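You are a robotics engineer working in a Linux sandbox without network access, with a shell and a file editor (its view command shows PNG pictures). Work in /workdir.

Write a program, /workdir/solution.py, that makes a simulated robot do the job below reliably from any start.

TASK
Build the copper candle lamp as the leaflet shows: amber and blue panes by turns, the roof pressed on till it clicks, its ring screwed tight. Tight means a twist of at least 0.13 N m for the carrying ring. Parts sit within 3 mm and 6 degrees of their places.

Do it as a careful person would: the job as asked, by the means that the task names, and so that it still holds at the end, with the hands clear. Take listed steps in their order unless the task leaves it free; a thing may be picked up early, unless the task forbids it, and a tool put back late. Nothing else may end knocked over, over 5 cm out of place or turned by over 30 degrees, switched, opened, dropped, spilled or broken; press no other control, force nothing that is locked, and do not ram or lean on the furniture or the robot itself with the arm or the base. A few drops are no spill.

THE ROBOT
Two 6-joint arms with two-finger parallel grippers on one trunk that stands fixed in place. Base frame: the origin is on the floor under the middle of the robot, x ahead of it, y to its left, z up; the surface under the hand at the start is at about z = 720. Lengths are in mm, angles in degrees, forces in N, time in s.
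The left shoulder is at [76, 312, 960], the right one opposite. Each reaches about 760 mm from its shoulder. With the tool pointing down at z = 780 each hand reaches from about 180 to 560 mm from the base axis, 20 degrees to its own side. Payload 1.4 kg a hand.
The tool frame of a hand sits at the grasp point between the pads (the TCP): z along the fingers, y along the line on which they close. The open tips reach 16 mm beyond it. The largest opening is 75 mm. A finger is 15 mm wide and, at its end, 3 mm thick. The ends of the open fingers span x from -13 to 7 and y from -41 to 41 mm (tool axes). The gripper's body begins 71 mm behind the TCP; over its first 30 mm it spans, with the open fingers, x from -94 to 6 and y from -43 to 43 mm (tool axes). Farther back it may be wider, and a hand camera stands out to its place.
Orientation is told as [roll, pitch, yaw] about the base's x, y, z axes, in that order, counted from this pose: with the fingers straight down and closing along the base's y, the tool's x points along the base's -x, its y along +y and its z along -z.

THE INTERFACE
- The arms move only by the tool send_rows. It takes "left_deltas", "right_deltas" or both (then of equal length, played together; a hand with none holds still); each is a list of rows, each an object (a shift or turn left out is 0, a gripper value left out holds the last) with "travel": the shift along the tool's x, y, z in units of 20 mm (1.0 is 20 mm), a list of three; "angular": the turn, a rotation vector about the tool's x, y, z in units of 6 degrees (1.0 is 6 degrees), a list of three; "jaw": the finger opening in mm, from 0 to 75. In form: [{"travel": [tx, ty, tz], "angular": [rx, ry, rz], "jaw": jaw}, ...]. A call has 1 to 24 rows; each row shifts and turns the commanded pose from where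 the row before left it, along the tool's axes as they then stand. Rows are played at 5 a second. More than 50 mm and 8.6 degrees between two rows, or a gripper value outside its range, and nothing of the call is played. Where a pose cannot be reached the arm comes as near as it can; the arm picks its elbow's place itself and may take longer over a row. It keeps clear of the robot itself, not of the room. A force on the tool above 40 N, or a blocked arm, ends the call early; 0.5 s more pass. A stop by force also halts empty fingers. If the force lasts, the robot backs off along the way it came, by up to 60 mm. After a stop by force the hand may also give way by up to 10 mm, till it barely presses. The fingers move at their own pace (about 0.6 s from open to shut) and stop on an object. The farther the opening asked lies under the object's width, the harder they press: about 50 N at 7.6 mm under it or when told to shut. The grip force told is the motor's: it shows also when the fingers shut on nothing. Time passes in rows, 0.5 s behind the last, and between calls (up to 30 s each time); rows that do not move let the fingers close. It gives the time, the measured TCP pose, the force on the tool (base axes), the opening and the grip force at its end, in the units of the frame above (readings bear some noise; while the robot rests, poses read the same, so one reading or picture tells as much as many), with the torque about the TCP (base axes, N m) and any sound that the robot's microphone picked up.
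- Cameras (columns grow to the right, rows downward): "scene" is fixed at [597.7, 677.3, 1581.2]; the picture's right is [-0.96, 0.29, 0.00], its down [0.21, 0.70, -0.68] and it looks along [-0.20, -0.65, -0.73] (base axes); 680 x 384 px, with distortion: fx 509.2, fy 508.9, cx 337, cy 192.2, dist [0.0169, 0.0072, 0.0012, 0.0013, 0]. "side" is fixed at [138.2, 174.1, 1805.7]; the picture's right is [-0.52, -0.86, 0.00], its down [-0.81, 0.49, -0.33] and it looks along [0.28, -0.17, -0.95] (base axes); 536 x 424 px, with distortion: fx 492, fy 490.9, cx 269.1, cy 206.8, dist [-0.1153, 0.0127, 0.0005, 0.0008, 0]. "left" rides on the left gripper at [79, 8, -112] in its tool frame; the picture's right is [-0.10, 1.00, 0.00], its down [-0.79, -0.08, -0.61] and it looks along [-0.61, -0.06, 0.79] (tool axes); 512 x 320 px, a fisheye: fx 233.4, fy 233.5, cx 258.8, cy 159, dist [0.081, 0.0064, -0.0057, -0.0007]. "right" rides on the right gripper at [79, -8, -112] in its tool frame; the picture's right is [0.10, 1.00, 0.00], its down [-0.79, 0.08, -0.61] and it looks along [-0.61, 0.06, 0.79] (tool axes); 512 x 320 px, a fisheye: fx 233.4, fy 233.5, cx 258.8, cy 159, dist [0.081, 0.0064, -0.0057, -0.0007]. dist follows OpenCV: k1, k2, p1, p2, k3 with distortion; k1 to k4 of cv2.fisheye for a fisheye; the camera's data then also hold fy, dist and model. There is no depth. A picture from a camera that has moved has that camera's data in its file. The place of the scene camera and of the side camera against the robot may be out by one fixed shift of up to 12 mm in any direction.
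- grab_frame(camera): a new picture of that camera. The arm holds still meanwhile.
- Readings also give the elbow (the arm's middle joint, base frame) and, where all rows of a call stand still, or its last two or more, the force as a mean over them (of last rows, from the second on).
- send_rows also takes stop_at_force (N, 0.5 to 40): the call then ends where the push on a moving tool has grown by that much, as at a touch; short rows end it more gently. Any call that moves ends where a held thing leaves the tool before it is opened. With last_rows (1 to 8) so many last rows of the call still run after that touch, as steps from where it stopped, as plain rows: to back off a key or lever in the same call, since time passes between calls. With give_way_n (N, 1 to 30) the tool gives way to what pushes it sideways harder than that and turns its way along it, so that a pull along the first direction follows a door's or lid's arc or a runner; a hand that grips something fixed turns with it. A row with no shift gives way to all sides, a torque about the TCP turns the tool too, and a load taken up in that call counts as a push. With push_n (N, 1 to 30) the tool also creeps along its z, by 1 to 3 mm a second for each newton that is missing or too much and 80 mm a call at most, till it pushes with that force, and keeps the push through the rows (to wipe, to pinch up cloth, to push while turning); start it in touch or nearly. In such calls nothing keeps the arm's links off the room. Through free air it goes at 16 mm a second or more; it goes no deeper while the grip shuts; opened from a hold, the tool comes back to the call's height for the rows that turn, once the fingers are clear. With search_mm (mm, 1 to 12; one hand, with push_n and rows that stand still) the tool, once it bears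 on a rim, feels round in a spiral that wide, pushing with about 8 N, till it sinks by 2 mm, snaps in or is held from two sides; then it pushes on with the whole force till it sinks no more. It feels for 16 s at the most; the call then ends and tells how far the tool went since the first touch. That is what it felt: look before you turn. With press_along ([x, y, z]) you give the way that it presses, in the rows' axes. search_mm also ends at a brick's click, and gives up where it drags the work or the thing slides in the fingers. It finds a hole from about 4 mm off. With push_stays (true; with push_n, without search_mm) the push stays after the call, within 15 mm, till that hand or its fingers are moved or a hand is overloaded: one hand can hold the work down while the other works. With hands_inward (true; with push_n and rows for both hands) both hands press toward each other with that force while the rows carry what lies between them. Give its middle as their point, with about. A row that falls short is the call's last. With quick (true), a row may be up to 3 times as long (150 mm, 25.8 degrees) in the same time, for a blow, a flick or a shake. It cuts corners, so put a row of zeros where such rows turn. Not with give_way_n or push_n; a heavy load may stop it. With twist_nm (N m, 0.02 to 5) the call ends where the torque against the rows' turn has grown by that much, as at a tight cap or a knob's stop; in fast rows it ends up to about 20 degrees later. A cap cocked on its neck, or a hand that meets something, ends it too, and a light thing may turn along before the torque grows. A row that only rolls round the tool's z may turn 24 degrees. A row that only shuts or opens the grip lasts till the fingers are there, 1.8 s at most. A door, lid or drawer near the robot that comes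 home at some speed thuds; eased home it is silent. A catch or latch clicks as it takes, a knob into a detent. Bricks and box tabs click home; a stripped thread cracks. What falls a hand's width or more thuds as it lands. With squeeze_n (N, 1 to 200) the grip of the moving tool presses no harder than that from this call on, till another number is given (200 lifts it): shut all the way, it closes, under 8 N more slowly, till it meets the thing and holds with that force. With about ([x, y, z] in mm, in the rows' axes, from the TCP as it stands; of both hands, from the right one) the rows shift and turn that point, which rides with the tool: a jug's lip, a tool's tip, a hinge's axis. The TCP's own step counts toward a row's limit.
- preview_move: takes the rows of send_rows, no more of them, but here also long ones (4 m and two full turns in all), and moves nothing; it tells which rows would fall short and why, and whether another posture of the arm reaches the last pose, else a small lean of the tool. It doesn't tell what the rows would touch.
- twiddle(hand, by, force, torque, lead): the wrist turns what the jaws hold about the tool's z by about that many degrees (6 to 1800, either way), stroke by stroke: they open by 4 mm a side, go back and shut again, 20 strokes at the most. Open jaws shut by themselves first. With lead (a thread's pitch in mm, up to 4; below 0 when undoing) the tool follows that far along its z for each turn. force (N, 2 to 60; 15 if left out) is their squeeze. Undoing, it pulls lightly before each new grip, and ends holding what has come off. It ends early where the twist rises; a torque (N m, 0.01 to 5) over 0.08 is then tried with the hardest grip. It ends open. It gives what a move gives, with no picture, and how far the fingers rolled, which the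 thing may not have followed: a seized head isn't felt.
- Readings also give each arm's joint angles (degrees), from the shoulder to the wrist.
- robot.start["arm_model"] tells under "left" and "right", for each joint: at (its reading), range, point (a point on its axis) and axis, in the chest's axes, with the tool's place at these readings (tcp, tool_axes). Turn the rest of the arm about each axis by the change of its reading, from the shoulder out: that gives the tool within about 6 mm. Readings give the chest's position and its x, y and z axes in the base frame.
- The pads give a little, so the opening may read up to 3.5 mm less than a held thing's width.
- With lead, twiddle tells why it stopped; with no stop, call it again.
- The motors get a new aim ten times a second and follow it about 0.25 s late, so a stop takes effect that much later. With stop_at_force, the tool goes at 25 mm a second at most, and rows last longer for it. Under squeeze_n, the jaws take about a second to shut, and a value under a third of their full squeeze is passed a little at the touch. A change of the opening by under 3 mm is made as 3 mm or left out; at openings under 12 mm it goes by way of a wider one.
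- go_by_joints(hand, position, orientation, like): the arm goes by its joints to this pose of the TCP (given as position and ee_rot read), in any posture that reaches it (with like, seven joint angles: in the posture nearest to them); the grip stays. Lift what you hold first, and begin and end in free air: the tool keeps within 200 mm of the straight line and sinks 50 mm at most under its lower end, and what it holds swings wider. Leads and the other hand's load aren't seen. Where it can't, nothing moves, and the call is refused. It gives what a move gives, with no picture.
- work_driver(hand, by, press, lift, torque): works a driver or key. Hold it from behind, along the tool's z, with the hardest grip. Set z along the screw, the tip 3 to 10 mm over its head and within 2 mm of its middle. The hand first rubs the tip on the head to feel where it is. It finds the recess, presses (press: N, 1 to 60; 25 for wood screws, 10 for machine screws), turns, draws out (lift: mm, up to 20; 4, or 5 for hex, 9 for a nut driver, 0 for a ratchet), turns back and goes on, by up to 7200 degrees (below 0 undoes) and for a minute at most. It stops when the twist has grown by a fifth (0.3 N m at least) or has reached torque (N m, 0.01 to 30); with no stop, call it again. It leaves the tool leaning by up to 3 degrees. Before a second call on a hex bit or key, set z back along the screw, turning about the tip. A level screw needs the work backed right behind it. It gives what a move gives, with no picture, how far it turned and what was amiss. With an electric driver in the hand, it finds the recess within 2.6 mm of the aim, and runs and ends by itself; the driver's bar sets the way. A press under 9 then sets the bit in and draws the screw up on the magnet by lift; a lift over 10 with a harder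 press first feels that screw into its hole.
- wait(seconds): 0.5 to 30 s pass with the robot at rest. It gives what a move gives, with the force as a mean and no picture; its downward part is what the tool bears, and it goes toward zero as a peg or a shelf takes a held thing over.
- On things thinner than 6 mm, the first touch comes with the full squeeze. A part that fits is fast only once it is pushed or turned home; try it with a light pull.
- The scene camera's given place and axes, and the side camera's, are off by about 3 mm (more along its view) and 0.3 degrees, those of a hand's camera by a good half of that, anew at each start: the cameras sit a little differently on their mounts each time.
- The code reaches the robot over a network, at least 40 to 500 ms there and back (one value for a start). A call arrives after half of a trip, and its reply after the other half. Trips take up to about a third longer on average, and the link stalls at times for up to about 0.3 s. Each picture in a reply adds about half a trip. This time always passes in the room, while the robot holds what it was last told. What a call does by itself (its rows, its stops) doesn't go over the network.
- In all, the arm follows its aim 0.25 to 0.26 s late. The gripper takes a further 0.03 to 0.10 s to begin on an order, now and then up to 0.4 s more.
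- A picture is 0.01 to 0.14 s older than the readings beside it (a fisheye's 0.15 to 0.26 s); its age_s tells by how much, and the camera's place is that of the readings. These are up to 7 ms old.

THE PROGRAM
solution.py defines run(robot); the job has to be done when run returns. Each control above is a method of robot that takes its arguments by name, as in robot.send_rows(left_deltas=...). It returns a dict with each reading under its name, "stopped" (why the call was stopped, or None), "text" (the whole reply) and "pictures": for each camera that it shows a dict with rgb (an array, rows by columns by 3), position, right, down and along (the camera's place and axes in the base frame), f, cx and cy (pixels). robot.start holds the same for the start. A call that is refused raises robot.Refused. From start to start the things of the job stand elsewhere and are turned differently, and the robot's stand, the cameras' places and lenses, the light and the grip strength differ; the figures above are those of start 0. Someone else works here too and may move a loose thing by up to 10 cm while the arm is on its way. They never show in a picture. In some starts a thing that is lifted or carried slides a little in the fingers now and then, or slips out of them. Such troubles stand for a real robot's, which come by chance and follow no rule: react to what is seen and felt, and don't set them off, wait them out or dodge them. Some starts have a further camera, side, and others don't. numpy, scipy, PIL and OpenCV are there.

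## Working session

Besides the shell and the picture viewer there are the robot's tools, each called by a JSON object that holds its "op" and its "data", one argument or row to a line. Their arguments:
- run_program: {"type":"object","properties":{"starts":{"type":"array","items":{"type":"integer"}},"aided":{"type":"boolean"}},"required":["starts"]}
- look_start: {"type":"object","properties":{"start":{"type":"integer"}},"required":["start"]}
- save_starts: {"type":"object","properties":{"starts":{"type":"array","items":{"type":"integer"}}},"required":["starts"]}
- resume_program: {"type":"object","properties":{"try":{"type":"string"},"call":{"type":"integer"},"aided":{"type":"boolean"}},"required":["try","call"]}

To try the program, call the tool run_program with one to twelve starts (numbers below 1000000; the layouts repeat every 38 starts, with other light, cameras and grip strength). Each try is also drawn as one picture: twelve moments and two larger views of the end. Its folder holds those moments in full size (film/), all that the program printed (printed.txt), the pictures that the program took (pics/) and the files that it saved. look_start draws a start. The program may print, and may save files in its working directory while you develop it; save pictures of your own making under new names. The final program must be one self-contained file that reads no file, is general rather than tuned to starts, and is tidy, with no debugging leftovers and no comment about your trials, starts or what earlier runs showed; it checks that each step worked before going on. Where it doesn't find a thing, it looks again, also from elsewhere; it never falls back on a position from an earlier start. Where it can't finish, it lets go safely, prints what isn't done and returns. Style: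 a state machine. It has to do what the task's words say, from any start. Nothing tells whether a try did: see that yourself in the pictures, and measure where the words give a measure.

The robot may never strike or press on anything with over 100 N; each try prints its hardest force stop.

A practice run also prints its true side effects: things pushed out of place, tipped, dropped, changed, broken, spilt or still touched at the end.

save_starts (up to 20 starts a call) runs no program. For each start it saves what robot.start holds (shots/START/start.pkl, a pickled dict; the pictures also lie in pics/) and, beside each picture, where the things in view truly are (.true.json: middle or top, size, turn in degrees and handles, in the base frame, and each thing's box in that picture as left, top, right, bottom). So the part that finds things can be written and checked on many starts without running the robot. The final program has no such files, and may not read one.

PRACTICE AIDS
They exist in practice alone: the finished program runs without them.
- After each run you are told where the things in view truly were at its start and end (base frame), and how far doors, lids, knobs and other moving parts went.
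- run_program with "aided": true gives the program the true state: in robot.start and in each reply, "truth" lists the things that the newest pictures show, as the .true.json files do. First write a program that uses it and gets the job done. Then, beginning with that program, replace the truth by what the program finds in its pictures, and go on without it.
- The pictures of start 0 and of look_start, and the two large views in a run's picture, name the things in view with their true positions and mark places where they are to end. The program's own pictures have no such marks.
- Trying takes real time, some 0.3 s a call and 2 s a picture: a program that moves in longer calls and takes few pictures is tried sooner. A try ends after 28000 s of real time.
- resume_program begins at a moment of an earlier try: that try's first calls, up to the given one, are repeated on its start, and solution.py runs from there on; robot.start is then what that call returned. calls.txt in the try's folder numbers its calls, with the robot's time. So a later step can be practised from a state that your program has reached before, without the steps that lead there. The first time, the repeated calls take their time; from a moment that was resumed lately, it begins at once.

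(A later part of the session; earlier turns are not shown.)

```bash
cd /workdir && cat src/g_work.py src/h_job.py
```

```text
# ---------------------------------------------------------------- handling the parts

TIGHT = 0.25
CLICK = "snap"


def untwisted(shape, where, like):
    """For a round part, the same pose turned about its own axis to be nearest to another."""
    if shape not in (HOLDER, CANDLE):
        return where
    return where @ turn(z=bearing((inverse(where) @ like)[:3, 0]))


class Worker:
    """Carries the plans out, by sight and feel."""

    def __init__(self, job):
        self.scout, self.planner, self.things, self.sounds = job.scout, job.planner, job.room.things, job.sounds

    @property
    def frame(self):
        return self.things["frame"]

    # -- picking up and letting go

    def check_place(self, arm, name):
        """Sights a thing that the hand is making for; tells how far that moved its record."""
        thing, before = self.things[name], self.things[name].pose
        self.scout.sight(arm.look(), name)
        thing.pose = untwisted(thing.shape, thing.pose, before)
        return gap(before, thing.pose)[0]

    def close_in(self, arm, name, grip, tolerance):
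        """Moves the hand, by sight, to a pose given in a thing's frame."""
        thing = self.things[name]
        arm.nudge(thing.pose @ grip @ inverse(arm.pose))
        for _ in range(3):
            if self.check_place(arm, name) > 12:
                raise Lost(name)
            if np.linalg.norm((inverse(arm.pose) @ thing.pose @ grip)[:3, 3] * [0.7, 1, 0.6]) < tolerance:
                return
            arm.nudge(thing.pose @ grip @ inverse(arm.pose))

    def grasp(self, arm, name, grip):
        thing = self.things[name]
        handling = handling_of(thing)
        arm.other.park()
        arm.jaws(handling.gape)
        arm.travel(thing.pose @ grip @ STANDOFF)
        self.check_place(arm, name)
        self.close_in(arm, name, grip @ shift(z=-22), 3)
        self.close_in(arm, name, grip, 1.8)
        if not arm.close_on(handling):
            raise Lost(name)

    def pick(self, arm, name, grip):
        self.grasp(arm, name, grip)
        thing = self.things.pop(name)
        arm.hold(name, thing.pose)
        arm.glide(shift(z=handling_of(thing).lift) @ arm.aim, rest=1)
        self.scout.sight_held(arm.look(), arm, JUST_GRIPPED)

    def hand_over(self, giver, meeting, grip):
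        taker, handling = giver.other, HANDLING[giver.held.shape]
        taker.jaws(handling.gape)
        giver.travel(meeting)
        taker.travel(giver.held.pose @ grip @ STANDOFF)
        for back in (22, 0, 0):
            self.scout.sight_held(taker.look(), giver, FROM_OTHER_HAND)
            taker.nudge(giver.held.pose @ grip @ shift(z=-back) @ inverse(taker.pose))
        if not taker.close_on(handling):
            raise Trouble(f"the {taker.side} hand did not get hold of the {giver.held_name}")
        taker.hold(giver.held_name, giver.held.pose)
        giver.release(14)
        giver.glide(giver.aim @ STANDOFF, rest=1)
        self.scout.sight_held(giver.look(), taker, FROM_OTHER_HAND)

    def let_go(self, arm, place, parent=None):
        """Opens the fingers, draws the hand back and records the part at a place."""
        self.things[arm.held_name] = Thing(arm.held.shape, place, parent)
        arm.release()
        arm.glide(shift(z=30) @ arm.aim, rest=1)

    def set_down(self, arm, where):
        arm.travel(shift(z=30) @ where @ inverse(arm.held.place))
        arm.nudge(shift(z=-2) @ where @ inverse(arm.held.pose))
        self.let_go(arm, where)

    def put_aside(self, arm):
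        """Sets the held part down on a free spot of the table, the way it is nearest to resting."""
        resting, grip = settled(arm.held.shape, arm.held.pose), inverse(arm.held.place)
        free_space = arm.gauge(arm.reading("opening") + 10)
        for spot, yaw in itertools.product(self.planner.free_spots(arm.held.shape), (0, 45, -45)):
            where = shift(*spot[:2]) @ turn(z=yaw) @ shift(*-resting[:2, 3]) @ resting
            if comfort(arm, [where @ grip, shift(z=30) @ where @ grip], free_space) > 0.1:
                return self.set_down(arm, where)
        raise Trouble(f"there is no place for the {arm.held_name}")

    def slide_frame(self, arm, grip, spot):
        self.grasp(arm, "frame", grip)
        handling, hand = HANDLING[FRAME], inverse(self.frame.pose) @ arm.aim
        way = [shift(z=handling.lift) @ between(self.frame.pose, spot, share) for share in np.linspace(0, 1, 5)] + [spot]
        stopped = arm.glide(*[where @ hand for where in way], speed=50, spin=15, rest=1)
        self.frame.pose = arm.aim @ inverse(hand)
        arm.release(20)
        arm.glide(shift(z=30) @ arm.aim, rest=1)
        if stopped:
            raise Lost("frame")
        self.scout.sight(arm.look(), "frame")

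    def back_off(self, arm):
        """Lifts a hand, and what it holds, clear of the work."""
        arm.resume()
        height = 40
        if not arm.held:
            arm.release(12)
        elif np.linalg.norm((arm.held.centre - self.frame.centre)[:2]) < 100:
            lowest = apply(arm.held.pose, arm.held.shape.hull)[:, 2].min()
            height = max(TABLE + self.frame.shape.height + 25 - lowest, 10)
        heights = [z for z in np.linspace(0, height, 9)[1:] if arm.margin(shift(z=z) @ arm.pose) > 0]
        if heights and not arm.parked:
            arm.glide(shift(z=heights[-1]) @ arm.aim, rest=1)

    # -- putting in

    def watch(self, arm, part=True, frame=True):
        """Sights the held part and the frame in one picture; the roof hides the frame from its own hand."""
        observed = arm.held.shape is ROOF
        view = (arm.other if observed else arm).look()
        if part:
            self.scout.sight_held(view, arm, FROM_OTHER_HAND if observed else UNMOVED)
        if frame:
            self.scout.sight(view, "frame")

    def offset(self, arm, place):
        return (inverse(self.frame.pose) @ arm.held.pose)[:3, 3] - place[:3, 3]

    def align(self, arm, place, tolerance, **watched):
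        """Brings the held part to a place in the lamp, by sight."""
        for _ in range(6):
            goal = untwisted(arm.held.shape, self.frame.pose @ place, arm.held.pose)
            arm.nudge(goal @ inverse(arm.held.pose))
            self.watch(arm, **watched)
            if np.linalg.norm(self.offset(arm, place)[:2]) < tolerance:
                return

    @staticmethod
    def post_observer(arm, target, leans):
        """Sets the other hand where its camera sees a point from the side."""
        observer, across = arm.other, arm.pose[:3, 1]
        for distance in (220, 260, 310, 370):
            spots = observer.viewpoints(target, distance, leans=leans)
            if spots:
                return observer.travel(max(spots, key=lambda tool: abs(tool[:3, 2] @ across) + tool[2, 2] + observer.margin(tool) / 100))
        raise Trouble(f"the {observer.side} hand finds no place to watch from")

    def carry(self, arm, seats):
        """Takes the held part to above the best of its seats; returns that seat."""
        handling, grip = HANDLING[arm.held.shape], inverse(arm.held.place)
        rate = self.planner.rate_place(arm, arm.held_name)
        seat = max(seats, key=lambda seat: rate(grip, seat))
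        if rate(grip, seat) <= 0:
            raise Awkward(f"the {arm.held_name} can't be put in as it is held")
        arm.other.park()
        arm.travel(shift(z=handling.hover) @ self.frame.pose @ seat @ grip)
        return seat

    def fit_inside(self, arm, seat):
        """Lowers the holder or the candle between the posts and feels it into its seat."""
        handling = HANDLING[arm.held.shape]
        self.watch(arm)
        self.align(arm, shift(z=handling.hover) @ seat, 3)
        self.align(arm, shift(z=handling.entry + 22) @ seat, 2.5, part=False)
        for _ in range(3):
            self.align(arm, shift(z=handling.entry + 4) @ seat, 1.2, part=False)
            arm.press(5, search_mm=4)
            self.watch(arm, part=False)
            if self.offset(arm, seat)[2] < 3:
                return self.let_go(arm, seat, self.frame)
        raise Trouble(f"the {arm.held_name} does not go into its seat")

    def fit_pane(self, arm, seat):
        """Finds the grooves with the pane's lower corners, lowers it as far as the fingers allow and lets it slide home."""
        name, handling = arm.held_name, HANDLING[arm.held.shape]
        self.watch(arm)
        for _ in range(8):
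            self.align(arm, shift(z=handling.entry + 3) @ seat, 1.0)
            across, start = arm.held.pose[:3, 1], arm.aim
            height = self.offset(arm, seat)[2] - handling.entry
            wiggle = [(0, 0), (0, 3), (-1, 4), (1, 5), (-1.5, 6), (1.5, 7), (0, 8)]
            arm.glide(*[shift(*(aside * across - (height + down) * UP)) @ start for aside, down in wiggle], speed=15, rest=2)
            self.watch(arm)
            off = inverse(seat)[:3, :3] @ self.offset(arm, seat)
            if abs(off[0]) < 3 and off[2] < handling.entry - 3:
                break
            arm.glide(shift(z=3) @ start, speed=30)
        else:
            raise Trouble(f"the {name} does not find its grooves")
        for height in (60, handling.drop):
            arm.nudge(self.frame.pose @ shift(z=height) @ seat @ inverse(arm.held.pose))
            if self.offset(arm, seat)[2] > height + 10:
                raise Trouble(f"the {name} does not run down its grooves")
        self.let_go(arm, seat, self.frame)
        self.scout.check_seated(arm, name)

    def fit_roof(self, arm, seat):
        """Lowers the roof until its skirt goes over the posts."""
        handling = HANDLING[ROOF]
        self.post_observer(arm, apply(self.frame.pose, seat[:3, 3]), (35, 45, 55))
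        self.watch(arm)
        for _ in range(4):
            self.align(arm, shift(z=handling.entry + 14) @ seat, 2)
            self.align(arm, shift(z=handling.entry + 4) @ seat, 1.2, frame=False)
            arm.press(5, search_mm=4)
            self.watch(arm, frame=False)
            if self.offset(arm, seat)[2] < 5:
                break
        else:
            raise Trouble("the roof does not go over the posts")
        self.let_go(arm, seat, self.frame)
        self.frame.shape = ROOFED_FRAME
        del self.things["roof"]

    def press_roof(self, arm, grip):
        """Presses on the knob, harder and harder, until the roof clicks; else takes the roof off again."""
        self.grasp(arm, "frame", grip)
        start = arm.aim
        for _ in range(20):
            force = np.array(arm.reading("force"))
            if CLICK in self.sounds or force[2] > 34:
                break
            arm.glide(shift(*0.5 * force[:2], -2.5) @ arm.aim, rest=2)
        arm.glide(start, speed=30, rest=1)
        if CLICK not in self.sounds:
            self.frame.shape = FRAME
            arm.hold("roof", self.frame.pose @ shift(z=ROOF_SEAT))
            raise Trouble("the roof does not click")
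        arm.release(20)
        arm.glide(shift(z=40) @ arm.aim, rest=1)
        self.scout.sight(arm.look(), "frame")

    # -- the ring

    def measure_ring(self, arm):
        """Takes the held ring's place over the stud from the side, and the lamp's from the hand's own camera."""
        view = arm.other.look()
        self.scout.sight_held(view, arm, FROM_OTHER_HAND)
        self.scout.sight(view, "frame")
        seen = inverse(self.frame.pose) @ arm.held.pose
        self.scout.sight(arm.look(), "frame")
        place = inverse(arm.pose) @ self.frame.pose @ seen
        lean = np.degrees(np.arctan2(place[0, 2], place[2, 2]))
        arm.held.place = shift(place[0, 3], 0, place[2, 3]) @ turn(y=lean) @ turn(z=0 if place[1, 1] > 0 else 180)

    def fit_ring(self, arm, seat):
        """Sets the ring on the stud and gives it its first turn."""
        handling = HANDLING[RING]
        self.post_observer(arm, apply(self.frame.pose, seat[:3, 3]), (15, 25, 35))
        self.measure_ring(arm)
        for feel in ({}, {"search_mm": 3}, {"search_mm": 4}):
            self.align(arm, shift(z=handling.entry + 10) @ seat, 2)
            self.measure_ring(arm)
            self.align(arm, shift(z=handling.entry + 3) @ seat, 1.0)
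            arm.press(4, rows=8, **feel)
            place = self.scout.ring_on_stud(arm.look(), arm.held.pose)
            if place is not None and place[2, 3] < THREAD_START + 1.5:
                break
        else:
            raise Trouble("the ring does not go on the stud")
        arm.other.park()
        self.things["ring"] = Thing(RING, place, self.frame)
        arm.held = arm.held_name = None
        self.turn_ring(arm, handling, FIRST_STROKE)

    def check_ring(self, arm, turned=0):
        place = self.scout.ring_on_stud(arm.look(), self.things["ring"].pose, turned)
        if place is None:
            raise Lost("ring")
        self.things["ring"].place = place

    def grip_ring(self, arm, handling, grip):
        ring = self.things["ring"]
        arm.other.park()
        arm.jaws(handling.gape)
        arm.travel(shift(z=handling.lift) @ ring.pose @ grip)
        for _ in range(2):
            self.check_ring(arm)
            if gap(ring.pose @ grip, arm.pose)[1] > 20:
                raise Trouble("the ring is not turned as it was")
            arm.nudge(ring.pose @ grip @ inverse(arm.pose))
        if not arm.close_on(handling):
            raise Trouble("the fingers did not close on the ring")

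    def turn_ring(self, arm, handling, angle):
        """Gives the ring a stroke; it is tight if it resists and takes the whole lamp along."""
        ring, yaw = self.things["ring"], bearing(self.frame.pose[:3, 0])
        gone = arm.twist(ring.pose[:3, 3], angle, 5, twist_nm=0.2)
        if gone < angle - 10:
            gone += arm.twist(ring.pose[:3, 3], min(25, angle - gone), 2.5)
        torque = arm.reading("ft_torque")[2]
        ring.place = ring.place @ turn(z=-gone)
        arm.jaws(handling.gape)
        arm.glide(shift(z=handling.lift) @ arm.aim, rest=1)
        self.check_ring(arm, min(gone, 44))
        taken_along = 8 < (yaw - bearing(self.frame.pose[:3, 0])) % 60 < 52
        return torque > TIGHT and taken_along and ring.place[2, 3] < THREAD_START - 1


# ---------------------------------------------------------------- the job

ORDER = ("holder", "candle", *RACK_SLOTS, "roof", "ring")
MOST_SETBACKS, MOST_MOVES, MOST_STROKES = 6, 3, 40


class Job:
    """The state machine: each state is a method that returns the next one."""

    def __init__(self, robot):
        self.robot, self.reply, self.sounds = robot, robot.start, set()
        self.calibration, self.room = Calibration(robot.start), Room()
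        self.things = self.room.things
        self.arms = {side: Arm(self, side) for side in SHOULDER}
        self.scout, self.planner = Scout(self), Planner(self)
        self.worker = Worker(self)
        self.left, self.plan, self.trouble = list(ORDER), Plan(), None
        self.surveyed = self.tight = False
        self.setbacks = self.moves = self.strokes = 0

    def run(self):
        state = self.survey
        while state:
            try:
                state = state()
            except (Trouble, self.robot.Refused) as trouble:
                print("Setback:", trouble)
                self.trouble = trouble
                self.setbacks += 1
                state = self.report if state == self.withdraw else self.recover if self.setbacks <= MOST_SETBACKS else self.withdraw

    @property
    def holding(self):
        return next((arm for arm in self.arms.values() if arm.held), None)

    def survey(self):
        self.scout.survey()
        self.surveyed = True
        return self.choose

    def choose(self):
        """Plans the next part, and first makes things handier if that is needed."""
        if not self.left:
            return self.screw
        if self.left[0] == "roof" and self.things["frame"].shape is ROOFED_FRAME:
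            return self.press_roof
        self.plan = self.planner.part(self.left)
        if self.plan.rating < HANDY and self.moves < MOST_MOVES:
            for way, state in ((self.planner.sliding, self.slide_frame), (self.planner.moving, self.move_part)):
                plan = way(self.left)
                if plan.rating > 1.5 * self.plan.rating + 0.02:
                    self.plan, self.moves = plan, self.moves + 1
                    return state
        if self.plan.arm is None:
            raise Trouble(f"no hand can put the {self.left[0]} in")
        return self.pick

    def slide_frame(self):
        self.worker.slide_frame(self.plan.arm, self.plan.grip, self.plan.spot)
        return self.choose

    def move_part(self):
        self.worker.pick(self.plan.arm, self.plan.name, self.plan.grip)
        self.worker.set_down(self.plan.arm, self.plan.spot)
        return self.choose

    def pick(self):
        self.worker.pick(self.plan.arm, self.plan.name, self.plan.grip)
        return self.hand_over if self.plan.meeting else self.put_in

    def hand_over(self):
        self.worker.hand_over(self.plan.arm, *self.plan.meeting)
        return self.put_in

    def put_in(self):
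        arm, worker = self.holding, self.worker
        fit = {HOLDER: worker.fit_inside, CANDLE: worker.fit_inside, ROOF: worker.fit_roof, RING: worker.fit_ring}
        self.sounds.clear()
        fit.get(arm.held.shape, worker.fit_pane)(arm, worker.carry(arm, self.plan.seats))
        return self.press_roof if self.left[0] == "roof" else self.next_part

    def press_roof(self):
        self.plan = self.planner.pressing()
        self.worker.press_roof(self.plan.arm, self.plan.grip)
        return self.next_part

    def next_part(self):
        self.left.pop(0)
        self.setbacks = self.moves = 0
        return self.choose

    def screw(self):
        self.strokes += 1
        if self.strokes > MOST_STROKES:
            return self.withdraw
        arm, handling, grip, angle = self.planner.stroke()
        self.worker.grip_ring(arm, handling, grip)
        self.tight = self.worker.turn_ring(arm, handling, angle)
        return self.withdraw if self.tight else self.screw

    def recover(self):
        """Gets the hands clear, finds again what has gone astray, and takes the work up where it stands."""
        self.reply = self.robot.wait(seconds=1)
        for arm in self.arms.values():
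            arm.check_hold()
        for arm in self.arms.values():
            self.worker.back_off(arm)
        if not self.surveyed:
            return self.survey
        if isinstance(self.trouble, Lost):
            self.room.missing.add(self.trouble.name)
        for name in sorted(self.room.missing):
            self.scout.search(name)
            self.room.missing.remove(name)
        if "ring" in self.things:
            mounted = self.things["ring"].parent is self.things["frame"]
            self.left = [] if mounted else self.left or ["ring"]
        arm = self.holding
        if arm and (isinstance(self.trouble, Awkward) or self.plan.seats is None):
            self.worker.put_aside(arm)
        elif arm:
            return self.hand_over if self.plan.meeting and arm is self.plan.arm else self.put_in
        return self.choose

    def withdraw(self):
        """Lets go safely and takes the hands clear."""
        for arm in self.arms.values():
            self.worker.back_off(arm)
            if arm.held:
                self.worker.put_aside(arm)
            arm.park()
        return self.report

    def report(self):
        undone = [f"the {name} is not put in" for name in self.left] + ([] if self.tight else ["the ring is not screwed tight"])
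        print("Not done: " + "; ".join(undone) if undone else "The lamp is built.")


def run(robot):
    Job(robot).run()
```

```bash
cd /workdir && cat proxy.py dev_full.py lg.sh fn.sh tiles.py pic.py sim1.py; ls
```

```text
from dbg import *
import traceback, builtins, os, functools, time
LOG=None; P=None; TILES=[]
def log(*a):
    global LOG
    if LOG is None: LOG=open('log.txt','w')
    builtins.print('[%d]'%(P.n if P else 0),*a,file=LOG,flush=True)
L.print=log
class Proxy:
    """counts calls, keeps replies"""
    def __init__(s,robot,first=0):
        global P; P=s
        s.r=robot; s.start=robot.start; s.Refused=robot.Refused; s.n=first; s.log=[('start',{},robot.start)]; s.truth={}
        s.note(robot.start)
    def note(s,o):
        new={}
        for t in o.get('truth') or []: new.setdefault(t['name'],[]).append(t)
        s.truth.update(new)
    def __getattr__(s,name):
        if name.startswith('__'): raise AttributeError(name)
        f=getattr(s.r,name)
        def call(**k):
            o=f(**k); s.n+=1; s.log.append((name,k,o)); s.note(o)
            if o.get('stopped'): log('  STOP',o['stopped'][:170])
            snd=[l for l in o['text'].split('\n') if 'sound' in l.lower() or 'microphone' in l.lower() or 'heard' in l.lower()]
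            if snd: log('  SOUND',snd)
            return o
        return call
    def save(s): pickle.dump(s.log,open('log.pkl','wb')); pickle.dump(TILES,open('tiles.pkl','wb'))
class Pk(pickle.Pickler):
    def persistent_id(s,o):
        if isinstance(o,Shape):
            for k,v in {**SHAPES,'roofed':ROOFED_FRAME}.items():
                if v is o: return k
        if isinstance(o,Proxy): return 'robot'
class Up(pickle.Unpickler):
    def persistent_load(s,k): return P if k=='robot' else {**SHAPES,'roofed':ROOFED_FRAME}[k]
def snapshot(job,tag,extra=None):
    rep=job.reply; job.reply={k:v for k,v in rep.items() if k!='pictures'}
    try: Pk(open('snap_%s.pkl'%tag,'wb')).dump((job,P.n,extra))
    except Exception as e: log('no snapshot',e)
    job.reply=rep
def restore(path):
    job,n,extra=Up(open(path,'rb')).load()
    if P: P.n=n; open('first.txt','w').write(str(n))
    return job,extra
NAMES={'frame':'copper frame','roof':'copper roof','holder':'candle holder','candle':'short candle','ring':'carrying ring'}
def true(name):
    t=P.truth.get(NAMES.get(name,name))
    return '%s y%s t%s'%(t[0]['centre'],t[0]['yaw'],t[0]['tilt']) if t else ''
def after(cls,name,f):
    if not hasattr(cls,name): return
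    g=getattr(cls,name)
    @functools.wraps(g)
    def w(*a,**k):
        r=g(*a,**k); f(r,*a,**k); return r
    setattr(cls,name,w)
LAST=[None]
after(Sighting,'__init__',lambda r,s,*a,**k: LAST.__setitem__(0,s))
def keep(s,text):
    if s is not None and hasattr(s,'pixels'): TILES.append((P.n,text,cv2.imencode('.png',draw(s,330,text='%d %s'%(P.n,text)))[1]))
def sighted(name):
    g=getattr(Scout,name)
    def w(sc,view,what,*a,**k):
        nm=what if isinstance(what,str) else 'held '+what.held_name
        s=None
        try: s=g(sc,view,what,*a,**k); return s
        finally:
            s=s or LAST[0]; keep(s,nm)
            log('  see',nm,'%.2f/%.2f'%(s.match,s.shown),xyz(s.pose) if isinstance(what,str) else ('grip',apply(inverse(what.pose)@s.pose,s.shape.centre).round(1),'tilt %.1f'%tilt(s.pose)),true(what) if isinstance(what,str) else '')
    setattr(Scout,name,w)
sighted('sight'); sighted('sight_held')
after(Scout,'candidates',lambda r,s,v,name,*a: log('cand',name,len(v),[(round(float(x),2),round(float(b.match),2),*map(int,b.pose[:2,3]),int(tilt(b.pose))) for x,b in r[:3]]))
after(Arm,'jaws',lambda r,a,o,*b,**k: log('  jaws',a.side,round(o),'->',r,'N',a.reading('grasp_force')))
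def truerel(name):
    f=P.truth.get('copper frame'); t=P.truth.get(NAMES.get(name,name.rsplit(' ',1)[0]))
    if not f or not t: return ''
    f=f[0]; t=min(t,key=lambda t:np.linalg.norm(np.subtract(t['centre'],f['centre'])[:2])-t['centre'][2]*('pane' in name))
    return '%s z%s t%s ft%s'%(np.subtract(t['centre'],f['centre'])[:2],t['foot_top_z'][0]-720,t['tilt'],f['tilt'])
def rel(job,arm):
    T=inverse(job.things['frame'].pose)@arm.held.pose; return T
def plantext(p):
    if p.arm is None: return 'none'
    return '%s %s %.2f meet=%s spot=%s'%(p.name,p.arm.side,p.rating,p.meeting is not None,xyz(p.spot) if p.spot is not None else None)
def before(cls,name,f):
    g=getattr(cls,name)
    @functools.wraps(g)
    def w(*a,**k):
        f(*a,**k); return g(*a,**k)
    setattr(cls,name,w)
SNAPS=[True]
def entering(name):
    def f(j):
        log('STATE',name,j.left[:1],plantext(j.plan),'t=%.0f'%j.reply.get('clock',0))
        if SNAPS[0] and P and name in ('choose','put_in','press_roof','screw','recover'): snapshot(j,'%s%d'%(name,P.n),name)
    return f
for nm in 'survey choose slide_frame move_part pick hand_over put_in press_roof screw recover withdraw report'.split(): before(Job,nm,entering(nm))
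after(Worker,'turn_ring',lambda r,w,arm,h,angle: log('  stroke',arm.side,angle,'tight',r,'ring',xyz(w.things['ring'].place),'frame',xyz(w.frame.pose),'true',true('ring'),true('frame')))
after(Arm,'twist',lambda r,a,*b,**k: log('  twist',b[1:],'gone %.1f'%r,a.reading('force'),a.reading('ft_torque')))
after(Arm,'press',lambda r,a,*b,**k: log('  press',b,k,a.reading('force'),a.job.reply.get('heard'),[l for l in a.job.reply['text'].split('\n') if 'felt' in l or 'sank' in l or 'first touch' in l][:1]))
after(Worker,'watch',lambda r,j,arm,*a,**k: log('  rel',xyz(rel(j,arm)),'F',arm.reading('force'),'lag',(arm.pose-arm.aim)[:3,3].round(1),'true',truerel(arm.held_name)))
def guarded(robot,f):
    p=Proxy(robot)
    try: f(p)
    except Exception: log(traceback.format_exc(limit=-4)); builtins.print(traceback.format_exc(limit=-1))
    p.save()
import sys; sys.path.insert(0,'/workdir')
from proxy import *
def run(robot): guarded(robot,lambda p: Job(p).run())
#!/bin/bash
# lg.sh [pattern] : logs of the newest run
cd /workdir/runs; n=$(ls | sort | tail -1 | cut -d_ -f1); for d in ${n}_*; do echo "== $d"; grep -E "${1:-.}" $d/log.txt | cut -c1-${2:-230}; done
r(){ awk -F'[][]' -v a=$2 -v b=$3 '$2>=a && $2<=b' /workdir/runs/$1/log.txt | grep -E "${4:-.}" | cut -c1-${5:-200}; }
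"""tiles.py RUN cols n1 n2 ... (call numbers; a-b ranges) [name filter] -> tmp/m.png"""
import sys,pickle,cv2,numpy as np,glob
run=sorted(glob.glob('/workdir/runs/'+sys.argv[1]+'*'))[0]; cols=int(sys.argv[2]); want=set(); flt=''
for a in sys.argv[3:]:
    if not a[0].isdigit(): flt=a
    elif '-' in a: x,y=a.split('-'); want|=set(range(int(x),int(y)+1))
    else: want.add(int(a))
T=[cv2.imdecode(b,1) for n,t,b in pickle.load(open(run+'/tiles.pkl','rb')) if n in want and flt in t]
H=max(t.shape[0] for t in T); W=max(t.shape[1] for t in T); M=np.zeros((H*((len(T)+cols-1)//cols),W*min(cols,len(T)),3),np.uint8)
for i,t in enumerate(T): M[i//cols*H:][:t.shape[0],i%cols*W:][:,:t.shape[1]]=t
cv2.imwrite('/workdir/tmp/m.png',M); print(M.shape)
"""pic.py RUN cols scale [x0,y0,x1,y1] calls... -> tmp/m.png (raw pictures by call number)"""
import sys,pickle,glob,cv2,numpy as np
from mont import mont
run=sorted(glob.glob('/workdir/runs/'+sys.argv[1]+'*'))[0]; a=sys.argv[4:]; crop=None
if ',' in a[0]: crop=[int(x) for x in a[0].split(',')]; a=a[1:]
log=pickle.load(open(run+'/log.pkl','rb')); first=0
try: first=int(open(run+'/first.txt').read())
except Exception: pass
ims=[]
for n in a:
    n=str(next(i for i in range(int(n),int(n)+99) if log[i-first][0]=='grab_frame')); name,k,o=log[int(n)-first]; im=o['pictures'][k['camera']]['rgb'][...,::-1].copy()
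    if crop: im=im[crop[1]:crop[3],crop[0]:crop[2]].copy()
    cv2.putText(im,n,(2,10),0,.35,(0,255,0),1); ims.append(im)
mont(ims,'/workdir/tmp/m.png',int(sys.argv[2]),float(sys.argv[3]))
"""whole job on a kinematic stand-in with perfect sight: tests plans and routes offline"""
import sys,time,builtins
from dbg import *
from sim0 import Fake
from lay import layout
class Refused(Exception): pass
Fake.Refused=Refused
Fake.wait=lambda s,seconds: dict(s.o)
def truth_things(n):
    D=layout(n); T={}
    def std(name):
        t=D[name][0]; return shift(*t['centre'][:2],TABLE)@turn(z=t['yaw'])
    T['frame']=std('copper frame'); T['roof']=std('copper roof'); T['holder']=std('candle holder'); T['candle']=std('short candle')
    t=D['carrying ring'][0]
    if t['tilt']>45:
        r=turn(z=t['yaw'])@RING.rests[0][0]; T['ring']=shift(*(np.array(t['centre'])-apply(r,RING.centre))[:2],TABLE)@r
    else: T['ring']=std('carrying ring')
    P={c:np.array([t['centre'][:2] for t in D[c+' pane']]) for c in ('amber','blue')}
    mid=np.vstack(list(P.values())).mean(0); best=None
    for yaw in (90,-90):
        R=shift(*mid,TABLE)@turn(z=D['blue pane'][0]['yaw']+yaw)
        e=sum(np.linalg.norm(P[k.split()[0]]-(R@s)[:2,3],axis=1).min() for k,s in RACK_SLOTS.items())
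        if best is None or e<best[0]: best=(e,R)
    T['rack']=best[1]
    front=np.min([t['centre'][:2] for t in D['button peg']],0)[0]-129 if 'button peg' in D else 300
    return T,front,best[0]
def patch():
    Arm.look=lambda a: None
    Scout.sight=lambda s,v,name,turned=0: None
    Scout.sight_held=lambda *a,**k: None
    Scout.check_seated=lambda *a,**k: None
    def ros(s,v,guess,turned=0):
        p=inverse(s.things['frame'].pose)@guess; return shift(z=min(p[2,3],197))@turn(z=bearing(p[:3,0]))
    Scout.ring_on_stud=ros
    def close_on(a,h): a.jaws(h.width); return True
    Arm.close_on=close_on
    def press(a,force,rows=2,**k):
        h=HANDLING[a.held.shape]; z=(inverse(a.job.things['frame'].pose)@a.held.pose)[2,3]
        a.glide(shift(z=h.seats[0][2,3]+1-z)@a.aim)
    Arm.press=press
    pr=Worker.press_roof
    def press_roof(w,arm,grip): w.sounds.add(CLICK); L.print('press%s%.0f'%(arm.side[0].upper(),180-tilt(grip))); pr(w,arm,grip)
    Worker.press_roof=press_roof
    tr=Worker.turn_ring
    def turn_ring(w,arm,h,angle):
        tr(w,arm,h,angle); w.total=getattr(w,'total',0)+angle; return w.total>1100
    Worker.turn_ring=turn_ring
def play(n,move=None,seed=0):
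    f=Fake(n); j=Job(f); T,front,err=truth_things(n); out=[]
    rng=np.random.default_rng(seed)
    def survey(s=None):
        for a in j.arms.values(): a.park()
        for k,v in T.items(): j.things[k]=Thing(SHAPES[k],v)
        j.things.update({p:Thing(SHAPES[p],s,j.things['rack']) for p,s in RACK_SLOTS.items()})
        j.room.front=front; j.room.widen_to_things()
        if move: move(j,rng)
    j.scout.survey=survey
    L.print=lambda *a: out.append('!'+' '.join(map(str,a)))
    for nm in ('slide_frame','move_part','pick','screw'):
        def wrapper(nm=nm,g=getattr(j,nm)):
            p=j.plan
            if nm=='screw': j.n=getattr(j,'n',0)+1
            else: out.append('%s%s%s%.2f%s'%({'pick':'','slide_frame':'SLIDE:','move_part':'MOVE:'}[nm],p.name[0]+p.name[-1],p.arm.side[0].upper(),p.rating,'*' if p.meeting else ''))
            return g()
        setattr(j,nm,wrapper)
    t=time.time(); j.run()
    builtins.print(n,'err%.0f'%err if err>12 else '',' '.join(out),'strokes',getattr(j,'n',0),'rows',f.rows,'%.0fs'%(time.time()-t),flush=True)
    return j
if __name__=='__main__':
    patch()
    for n in (map(int,sys.argv[1:]) if sys.argv[1:] else range(38)): play(n)
__pycache__
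build.sh
cases.py
dbg.py
dev.py
dev_full.py
fitshape.py
fn.sh
lamp.py
lay.py
lg.sh
mont.py
pic.py
pics
proxy.py
replay.py
runs
shots
sim0.py
sim1.py
solution.py
src
start0
t1.py
t10.py
t11.py
t12.py
t13.py
t2.py
t20.py
t21.py
t22.py
t23.py
t24.py
t25.py
t26.py
t27.py
t28.py
t3.py
t30.py
t31.py
t32.py
t4.py
t5.py
t6.py
t7.py
t8.py
t9.py
tiles.py
tmp
vcat.py
vis.py
```

```bash
cd /workdir && cat dbg.py replay.py cases.py mont.py lay.py sim0.py; for s in 4 7 9 12 16; do echo "== $s"; grep -E "Setback|STATE (recover|slide|move)|cand" runs/031_start$s/log.txt | cut -c1-200; done
```

```text
"""development helpers"""
import pickle, glob, json, numpy as np, cv2, lamp as L
from lamp import *
from mont import mont
np.set_printoptions(precision=2,suppress=True,linewidth=170)
def raw(view): return np.clip(view.image*150,0,255).astype(np.uint8)[...,::-1].copy()
def draw(s,scale=3,pad=15,text=''):
    u=s.pixels; im=raw(s.view); H,W=im.shape[:2]
    x0,y0=np.clip(u.min(0)-pad,0,[W-20,H-20]).astype(int); x1,y1=np.clip(u.max(0)+pad,[x0+20,y0+20],[W,H]).astype(int)
    if scale>20: scale=scale/max(x1-x0,y1-y0)
    im=cv2.resize(im[y0:y1,x0:x1],None,fx=scale,fy=scale,interpolation=cv2.INTER_CUBIC)
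    for p,w in zip(u,s.on_edge):
        q=((p-[x0,y0]+.5)*scale-.5).round().astype(int); cv2.circle(im,tuple(map(int,q)),1 if scale>2.5 else 0,(0,255,0) if w>.3 else (255,0,255),-1)
    cv2.putText(im,'%s %.2f/%.2f'%(text,s.match,s.shown),(2,12),0,.42,(0,255,255),1)
    return im
def xyz(T): return '[%.1f %.1f %.1f yaw %.1f tilt %.1f]'%(*T[:3,3],bearing(T[:3,0]),tilt(T))
"""replay.py RUN : replays a logged run through the code it ran with and stores each sight() case -> runs/RUN/cases.pkl"""
import sys,os,copy,builtins
from dbg import *
class Refused(Exception): pass
class Replay:
    Refused=Refused
    def __init__(s,run): s.log=pickle.load(open(f'/workdir/runs/{run}/log.pkl','rb')); s.start=s.log[0][2]; s.n=0
    def __getattr__(s,name):
        def call(**k):
            s.n+=1
            if s.n>=len(s.log) or s.log[s.n][0]!=name: raise EOFError(s.n)
            return s.log[s.n][2]
        return call
def key(shape):
    for k,v in {**SHAPES,'roofed':ROOFED_FRAME}.items():
        if v is shape: return k
if __name__=='__main__':
    run=sys.argv[1]; r=Replay(run); j=Job(r); cases=[]; L.print=lambda *a: None
    def rec(kind,view,name,**k):
        cases.append(dict(kind=kind,n=r.n,name=name,side=view.side,joints=view.joints.copy(),state=j.calibration.state.copy(),
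            things={k:(key(t.shape),t.pose,next((p for p,q in j.things.items() if q is t.parent),None)) for k,t in j.things.items()},
            held={s:(a.held_name,a.held.pose,a.pose) for s,a in j.arms.items() if a.held},**k))
    g=Scout.sight
    def sight(s,view,name,turned=0): rec('sight',view,name,turned=turned); return g(s,view,name,turned)
    Scout.sight=sight
    fp=Worker.fit_pane
    def fit_pane(w,arm,seat):
        name=arm.held_name; fp(w,arm,seat); n=r.n; r.n-=1; rec('seated',arm.look(),name)
    Worker.fit_pane=fit_pane
    try: j.run()
    except (EOFError,KeyError) as e: print('ended',repr(e))
    pickle.dump(cases,open(f'/workdir/runs/{run}/cases.pkl','wb')); print(run,r.n,len(cases))
from dbg import *
from replay import Replay
def cases(run,kind=None):
    r=Replay(run); j=Job(r); S={**SHAPES,'roofed':ROOFED_FRAME}
    for c in pickle.load(open(f'/workdir/runs/{run}/cases.pkl','rb')):
        if kind and c['kind']!=kind: continue
        j.calibration.state=c['state']; j.things.clear()
        for k,(sh,T,par) in c['things'].items(): j.things[k]=Thing(S[sh],T)
        for k,(sh,T,par) in c['things'].items():
            if par: j.things[k].parent=j.things[par]; j.things[k].place=inverse(c['things'][par][1])@T
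        for s,a in j.arms.items():
            a.held=Thing(SHAPES[c['held'][s][0]],c['held'][s][1]) if s in c['held'] else None
        v=View(c['side'],r.log[c['n']][2]['pictures'][c['side']],j.calibration); v.joints=c['joints']
        yield j,v,c
import sys, cv2, numpy as np
def mont(files, out, cols=2, scale=1.5, crop=None):
    ims=[]
    for f in files:
        im=cv2.imread(f) if isinstance(f,str) else f
        if crop: im=im[crop[1]:crop[3],crop[0]:crop[2]]
        im=cv2.resize(im,None,fx=scale,fy=scale,interpolation=cv2.INTER_CUBIC)
        if isinstance(f,str): cv2.putText(im,f.split('/')[-1][:-4],(4,14),0,0.5,(0,255,0),1)
        ims.append(im)
    h=max(i.shape[0] for i in ims); w=max(i.shape[1] for i in ims)
    ims=[cv2.copyMakeBorder(i,0,h-i.shape[0],0,w-i.shape[1],0) for i in ims]
    while len(ims)%cols: ims.append(ims[0]*0)
    cv2.imwrite(out,np.vstack([np.hstack(ims[i:i+cols]) for i in range(0,len(ims),cols)]))
if __name__=='__main__':
    import glob
    d=sys.argv[1]; cols=int(sys.argv[2]); sc=float(sys.argv[3])
    crop=None; a=sys.argv[4:]
    if ',' in a[0]: crop=[int(x) for x in a[0].split(',')]; a=a[1:]
    fs=[f for n in a for f in sorted(glob.glob(f'{d}/pics/{int(n):03d}_*.png'))]
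    mont(fs,'/workdir/tmp/m.png',cols,sc,crop)
import json,glob,numpy as np
def layout(s):
    D={}
    for f in glob.glob(f'/workdir/shots/{s}/pics/*.true.json'):
        d=json.load(open(f)); d=d if isinstance(d,list) else d.get('things',d)
        for t in d:
            L=D.setdefault(t['name'],[])
            if not any(np.linalg.norm(np.subtract(t['centre'],u['centre']))<3 for u in L): L.append(t)
    return D
if __name__=='__main__':
    for s in range(38):
        D=layout(s); pg=D.get('button peg')
        g=lambda n: np.array(D[n][0]['centre'][:2]) if n in D else np.full(2,np.nan)
        if pg: p=np.min([t['centre'][:2] for t in pg],0); c=p+[-129,-959]
        else: c=np.full(2,np.nan)
        pan=np.mean([t['centre'][:2] for n in('amber pane','blue pane') for t in D.get(n,[])],0)
        f=lambda v:'%4.0f,%4.0f'%tuple(v)
        print('%2d'%s,'corner',f(c),'| F',f(g('copper frame')),'H',f(g('candle holder')),'C',f(g('short candle')),'Rf',f(g('copper roof')),'Rg',f(g('carrying ring')),'%4.0f'%(D['carrying ring'][0]['yaw'] if 'carrying ring' in D else np.nan),'P',f(pan),'%4.0f'%D['blue pane'][0]['yaw'])
"""kinematic stand-in for the robot, to test planning offline"""
from dbg import *
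class Fake:
    def __init__(s,n):
        s.start=pickle.load(open(f'/workdir/shots/{n}/start.pkl','rb')); s.o=dict(s.start); s.rows=0
    def send_rows(s,**k):
        for side in SHOULDER:
            T=read_pose(s.o,side)
            for r in k.get(side+'_deltas',[]):
                t=np.array(r.get('travel',[0,0,0]))*20; a=np.array(r.get('angular',[0,0,0]))*6
                assert np.linalg.norm(t)<50 and np.linalg.norm(a)<8.6,(t,a)
                T=T@shift(*t)@turn(*a); s.rows+=1
                if 'jaw' in r: s.o[side+'_opening']=r['jaw']
            s.o[side+'_position']=list(T[:3,3]); s.o[side+'_ee_rot']=Rotation.from_matrix(T[:3,:3]@np.diag([-1,1,-1.])).as_euler('xyz',degrees=True)
        s.o['stopped']=None; return dict(s.o)
    def grab_frame(s,camera): return s.start
if __name__=='__main__':
  import time
  for n in range(38):
    f=Fake(n); j=Job(f); t=time.time()
    try: j.survey()
    except Trouble as e: print(n,e,[xyz(a.pose) for a in j.arms.values()],len(j.views))
    print(n,f.rows,'%.1f'%(time.time()-t),end='; ')
== 4
[44] cand roof 20 [(0.77, 0.93, 449, -293, 0), (0.59, 0.93, 449, -293, 0), (0.17, 0.92, 448, -293, 0)]
[44] cand rack 20 [(0.25, 0.73, 338, 188, 0), (0.17, 0.66, 384, 176, 0), (0.12, 0.51, 319, 103, 0)]
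[46] cand rack 21 [(0.27, 0.89, 335, 188, 1), (0.17, 0.63, 383, 178, 0), (0.12, 0.52, 318, 103, 0)]
[48] cand rack 22 [(0.26, 0.89, 335, 188, 1), (0.19, 0.63, 383, 178, 0), (0.14, 0.77, 319, 104, 0)]
[50] cand rack 23 [(0.28, 0.89, 335, 188, 1), (0.18, 0.63, 383, 178, 0), (0.15, 0.77, 319, 104, 0)]
[52] cand holder 20 [(0.48, 0.88, 283, -133, 0), (0.16, 0.54, 287, -161, 95), (0.14, 0.53, 281, -124, 96)]
[52] cand ring 20 [(0.51, 0.74, 246, -202, 102), (0.1, 0.22, 252, -211, 102), (0.08, 0.34, 255, -185, 102)]
[52] cand candle 20 [(0.45, 0.79, 269, 48, 0), (0.17, 0.46, 336, 404, 0), (0.15, 0.53, 395, 416, 90)]
[70] Setback: the holder is not where it was
[70] STATE recover ['holder'] holder left 0.49 meet=False spot=None t=120
[80] cand holder 3 [(0.61, 0.91, 281, -137, 0), (0.35, 0.49, 272, -124, 95), (0.17, 0.33, 158, -98, 95)]
[98] Setback: the holder is not where it was
[98] STATE recover ['holder'] holder left 0.49 meet=False spot=None t=145
[108] cand holder 3 [(0.51, 0.78, 281, -138, 0), (0.19, 0.47, 270, -155, 95), (0.13, 0.86, 281, -133, 0)]
[128] Setback: the frame is not where it was
[128] STATE recover ['holder'] holder left 0.49 meet=False spot=None t=180
[139] cand frame 3 [(0.01, 0.05, 365, -125, 0), (0.0, 0.0, 352, -132, 0)]
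[139] Setback: the left arm finds no free way
[139] STATE recover ['holder'] holder left 0.49 meet=False spot=None t=191
[149] cand frame 3 [(0.43, 0.72, 409, -38, 0), (0.25, 0.73, 409, -37, 0), (0.05, 0.21, 387, -34, 0)]
[169] STATE choose ['candle'] holder left 0.49 meet=False spot=None t=248
[169] STATE pick ['candle'] candle left 1.00 meet=False spot=None t=248
[172]   see candle 0.56/1.00 [269.3 47.4 721.2 yaw -1.5 tilt 0.1] [266.0, 56.0, 750.0] y139.0 t0
[174]   see candle 0.69/1.00 [269.2 47.5 721.7 yaw -1.0 tilt 0.1] [266.0, 56.0, 750.0] y139.0 t0
[176]   see candle 0.76/0.99 [269.1 46.2 720.6 yaw -3.2 tilt 0.1] [266.0, 56.0, 750.0] y139.0 t0
[178]   see candle 0.72/0.98 [269.2 45.3 720.6 yaw -2.8 tilt 0.1] [266.0, 56.0, 750.0] y139.0 t0
[181]   see held candle 0.83/0.55 ('grip', array([ 2.2, -0.7, 20.8]), 'tilt 0.2') 
[181] STATE put_in ['candle'] candle left 1.00 meet=False spot=None t=263
[183]   see held candle 0.69/0.61 ('grip', array([ 4.5, -1.2, 20.8]), 'tilt 1.3') 
[185]   see held candle 0.66/0.59 ('grip', array([ 4.5, -1.1, 20.8]), 'tilt 0.2') 
[201] STATE choose ['amber pane 1'] candle left 1.00 meet=False spot=None t=320
[201] STATE slide_frame ['amber pane 1'] frame right 0.44 meet=False spot=[330.0 8.0 720.0 yaw 42.8 tilt 0.0] t=320
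== 7
[43] cand roof 20 [(0.76, 0.92, 610, -183, 0), (0.44, 0.92, 610, -183, 0), (0.27, 0.77, 606, -182, 0)]
[43] cand rack 20 [(0.35, 0.94, 507, 242, 0), (0.21, 0.72, 555, 233, 0), (0.17, 0.65, 484, 161, 0)]
[43] cand holder 20 [(0.49, 0.85, 429, 14, 0), (0.1, 0.26, 453, -2, 96), (0.1, 0.3, 469, -280, 96)]
[43] cand ring 20 [(0.36, 0.85, 457, -252, 102), (0.11, 0.3, 457, -264, 0), (0.09, 0.3, 456, -259, 102)]
[43] cand candle 20 [(0.49, 0.7, 391, 76, 0), (0.1, 0.41, 340, -120, 89), (0.09, 0.5, 408, 51, 89)]
[43] STATE slide_frame ['holder'] frame right 0.30 meet=False spot=[530.0 -32.0 720.0 yaw 54.8 tilt 0.0] t=64
[80] STATE choose ['candle'] holder right 0.28 meet=False spot=None t=143
[80] STATE pick ['candle'] candle right 1.00 meet=False spot=None t=143
[83]   see candle 0.47/1.00 [391.7 79.8 720.0 yaw -0.6 tilt 0.0] [392.0, 82.0, 750.0] y-144.0 t0
[85]   see candle 0.70/0.86 [394.6 83.2 720.5 yaw 0.2 tilt 0.1] [392.0, 82.0, 750.0] y-144.0 t0
[87]   see candle 0.69/0.91 [394.5 84.2 720.0 yaw -0.3 tilt 0.1] [392.0, 82.0, 750.0] y-144.0 t0
[89]   see candle 0.63/0.81 [392.7 83.9 721.3 yaw -9.0 tilt 0.0] [392.0, 82.0, 750.0] y-144.0 t0
[92]   see held candle 0.79/0.58 ('grip', array([ 3.9,  0.6, 21. ]), 'tilt 0.1') 
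[92] STATE put_in ['candle'] candle right 1.00 meet=False spot=None t=157
[94]   see held candle 0.74/0.60 ('grip', array([ 5.6,  0.8, 17.1]), 'tilt 1.2') 
[96]   see held candle 0.40/0.53 ('grip', array([ 5.6,  0.8, 17.1]), 'tilt 0.6') 
[108] STATE choose ['amber pane 1'] candle right 1.00 meet=False spot=None t=193
[108] STATE slide_frame ['amber pane 1'] frame right 0.43 meet=False spot=[426.0 56.0 720.0 yaw 56.3 tilt 0.0] t=193
[120] Setback: the frame is not where it was
[120] STATE recover ['amber pane 1'] frame right 0.43 meet=False spot=[426.0 56.0 720.0 yaw 56.3 tilt 0.0] t=210
[130] cand frame 3 [(0.54, 0.92, 434, 49, 0), (0.27, 0.92, 434, 49, 0), (0.22, 0.93, 434, 49, 0)]
== 9
[43] cand roof 20 [(0.72, 0.89, 577, -171, 0), (0.49, 0.91, 578, -171, 0), (0.24, 0.86, 577, -171, 0)]
[43] cand rack 20 [(0.35, 0.95, 525, 313, 0), (0.22, 0.81, 570, 298, 0), (0.2, 0.64, 504, 230, 0)]
[43] cand holder 20 [(0.49, 0.87, 451, -159, 0), (0.24, 0.55, 465, -181, 95), (0.15, 0.53, 445, -149, 96)]
[43] cand ring 20 [(0.48, 0.82, 406, -206, 102), (0.09, 0.43, 393, -190, 102), (0.08, 0.26, 402, -209, 0)]
[43] cand candle 20 [(0.38, 0.74, 322, 119, 0), (0.14, 0.43, 320, 110, 90), (0.12, 0.37, 277, 111, 90)]
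[76] STATE choose ['candle'] holder right 0.43 meet=False spot=None t=127
[76] STATE pick ['candle'] candle left 1.00 meet=False spot=None t=127
[80]   see candle 0.61/1.00 [321.9 115.1 721.2 yaw -2.2 tilt 0.1] [324.0, 113.0, 750.0] y92.0 t0
[82]   see candle 0.67/1.00 [320.4 115.0 721.7 yaw -3.1 tilt 0.0] [324.0, 113.0, 750.0] y92.0 t0
[84]   see candle 0.69/0.98 [319.9 114.8 721.7 yaw 0.9 tilt 0.2] [324.0, 113.0, 750.0] y92.0 t0
[87]   see held candle 0.85/0.56 ('grip', array([ 1.6,  0.1, 22. ]), 'tilt 0.0') 
[87] STATE put_in ['candle'] candle left 1.00 meet=False spot=None t=142
[89]   see held candle 0.75/0.52 ('grip', array([ 1.6,  0.1, 22. ]), 'tilt 0.5') 
[91]   see held candle 0.60/0.52 ('grip', array([ 1.6,  0.1, 22. ]), 'tilt 0.3') 
[103] STATE choose ['amber pane 1'] candle left 1.00 meet=False spot=None t=176
[103] STATE slide_frame ['amber pane 1'] frame right 0.50 meet=False spot=[391.0 80.0 720.0 yaw -3.6 tilt 0.0] t=176
[276] Setback: the roof is not where it was
[276] STATE recover ['roof'] roof right 0.96 meet=False spot=None t=393
[286] cand roof 3 [(0.66, 0.88, 571, -87, 0), (0.14, 0.3, 575, -90, 0), (0.13, 0.32, 547, -73, 0)]
== 12
[43] cand roof 20 [(0.82, 0.91, 441, -138, 0), (0.35, 0.91, 440, -136, 0), (0.21, 0.91, 440, -136, 0)]
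[43] cand rack 20 [(0.58, 0.95, 376, 279, 0), (0.25, 0.63, 426, 278, 0), (0.23, 0.65, 326, 280, 0)]
[43] cand holder 20 [(0.45, 0.83, 241, 262, 0), (0.28, 0.62, 237, 245, 96), (0.15, 0.62, 335, -257, 0)]
[43] cand ring 20 [(0.51, 0.77, 349, -282, 102), (0.11, 0.26, 353, -271, 102), (0.1, 0.26, 351, -279, 0)]
[43] cand candle 20 [(0.51, 0.71, 206, 70, 0), (0.17, 0.39, 211, 46, 89), (0.15, 0.84, 205, 71, 0)]
[67] STATE choose ['candle'] holder left 0.37 meet=False spot=None t=139
[67] Setback: no hand can put the candle in
[67] STATE recover ['candle'] none t=139
[71] STATE choose ['candle'] none t=147
[71] Setback: no hand can put the candle in
[71] STATE recover ['candle'] none t=147
[75] STATE choose ['candle'] none t=155
[75] Setback: no hand can put the candle in
[75] STATE recover ['candle'] none t=155
[79] STATE choose ['candle'] none t=163
[79] Setback: no hand can put the candle in
[79] STATE recover ['candle'] none t=163
[83] STATE choose ['candle'] none t=172
[83] Setback: no hand can put the candle in
[83] STATE recover ['candle'] none t=172
[87] STATE choose ['candle'] none t=179
[87] Setback: no hand can put the candle in
[87] STATE recover ['candle'] none t=179
[91] STATE choose ['candle'] none t=187
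[91] Setback: no hand can put the candle in
[91] STATE withdraw ['candle'] none t=187
[95] STATE report ['candle'] none t=197
[95] Not done: the candle is not put in; the amber pane 1 is not put in; the amber pane 2 is not put in; the amber pane 3 is not put in; the blue pane 1 is not put in; the blue pane 2 is not put in; t
== 16
[44] cand roof 20 [(0.75, 0.92, 557, -176, 0), (0.34, 0.91, 557, -176, 0), (0.27, 0.74, 556, -178, 0)]
[44] cand rack 20 [(0.44, 0.9, 472, 300, 0), (0.29, 0.75, 430, 271, 0), (0.19, 0.62, 517, 229, 0)]
[44] cand holder 20 [(0.49, 0.83, 535, -25, 0), (0.19, 0.55, 560, -21, 95), (0.11, 0.32, 442, -230, 95)]
[44] cand ring 20 [(0.48, 0.8, 446, -276, 102), (0.13, 0.44, 454, -265, 102), (0.13, 0.29, 440, -268, 102)]
[44] cand candle 20 [(0.48, 0.78, 326, 165, 0), (0.18, 0.57, 321, 155, 89), (0.08, 0.37, 338, 160, 90)]
[79] STATE choose ['candle'] holder right 0.49 meet=False spot=None t=149
[79] STATE pick ['candle'] candle right 1.00 meet=False spot=None t=149
[82]   see candle 0.59/0.99 [325.4 165.1 720.4 yaw 4.5 tilt 0.0] [332.0, 163.0, 750.0] y74.0 t0
[84]   see candle 0.71/0.97 [322.4 166.0 721.7 yaw 0.8 tilt 0.1] [332.0, 163.0, 750.0] y74.0 t0
[86]   see candle 0.71/0.97 [321.7 166.4 722.3 yaw 0.1 tilt 0.1] [332.0, 163.0, 750.0] y74.0 t0
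[88]   see candle 0.69/0.84 [322.5 165.5 722.3 yaw -0.9 tilt 0.1] [332.0, 163.0, 750.0] y74.0 t0
[91]   see held candle 0.82/0.52 ('grip', array([ 3. ,  1. , 19.7]), 'tilt 0.3') 
[91] STATE put_in ['candle'] candle right 1.00 meet=False spot=None t=165
[93]   see held candle 0.62/0.57 ('grip', array([ 3. ,  1. , 19.7]), 'tilt 0.5') 
[95]   see held candle 0.63/0.57 ('grip', array([ 3. ,  1. , 19.7]), 'tilt 0.3') 
[103] STATE choose ['amber pane 1'] candle right 1.00 meet=False spot=None t=199
[318] STATE move_part ['ring'] ring right 0.21 meet=False spot=[345.4 -231.2 733.4 yaw 176.3 tilt 102.5] t=529
[332] Setback: the ring has slipped out of the fingers
[332] STATE recover ['ring'] ring right 0.21 meet=False spot=[345.4 -231.2 733.4 yaw 176.3 tilt 102.5] t=565
[342] cand ring 3 [(0.58, 0.76, 446, -284, 102), (0.12, 0.37, 435, -272, 102), (0.1, 0.23, 456, -276, 102)]
[342] STATE move_part ['ring'] ring right 0.22 meet=False spot=[346.0 -231.2 733.3 yaw 177.5 tilt 102.5] t=583
[349] Setback: the ring is not where it was
[349] STATE recover ['ring'] ring right 0.22 meet=False spot=[346.0 -231.2 733.3 yaw 177.5 tilt 102.5] t=607
[359] cand ring 3 [(0.58, 0.81, 447, -284, 102), (0.1, 0.22, 453, -277, 102), (0.09, 0.22, 440, -275, 102)]
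[359] STATE move_part ['ring'] ring right 0.22 meet=False spot=[345.7 -231.2 733.4 yaw 176.8 tilt 102.5] t=625
[366] Setback: the ring is not where it was
[366] STATE recover ['ring'] ring right 0.22 meet=False spot=[345.7 -231.2 733.4 yaw 176.8 tilt 102.5] t=648
[376] cand ring 3 [(0.61, 0.82, 445, -282, 102), (0.12, 0.34, 437, -271, 102), (0.07, 0.21, 448, -278, 102)]
[376] Setback: no hand can put the ring in
[376] STATE recover ['ring'] none t=667
[380] Setback: no hand can put the ring in
[380] STATE recover ['ring'] none t=674
[384] Setback: no hand can put the ring in
[384] STATE recover ['ring'] none t=680
[388] Setback: no hand can put the ring in
```

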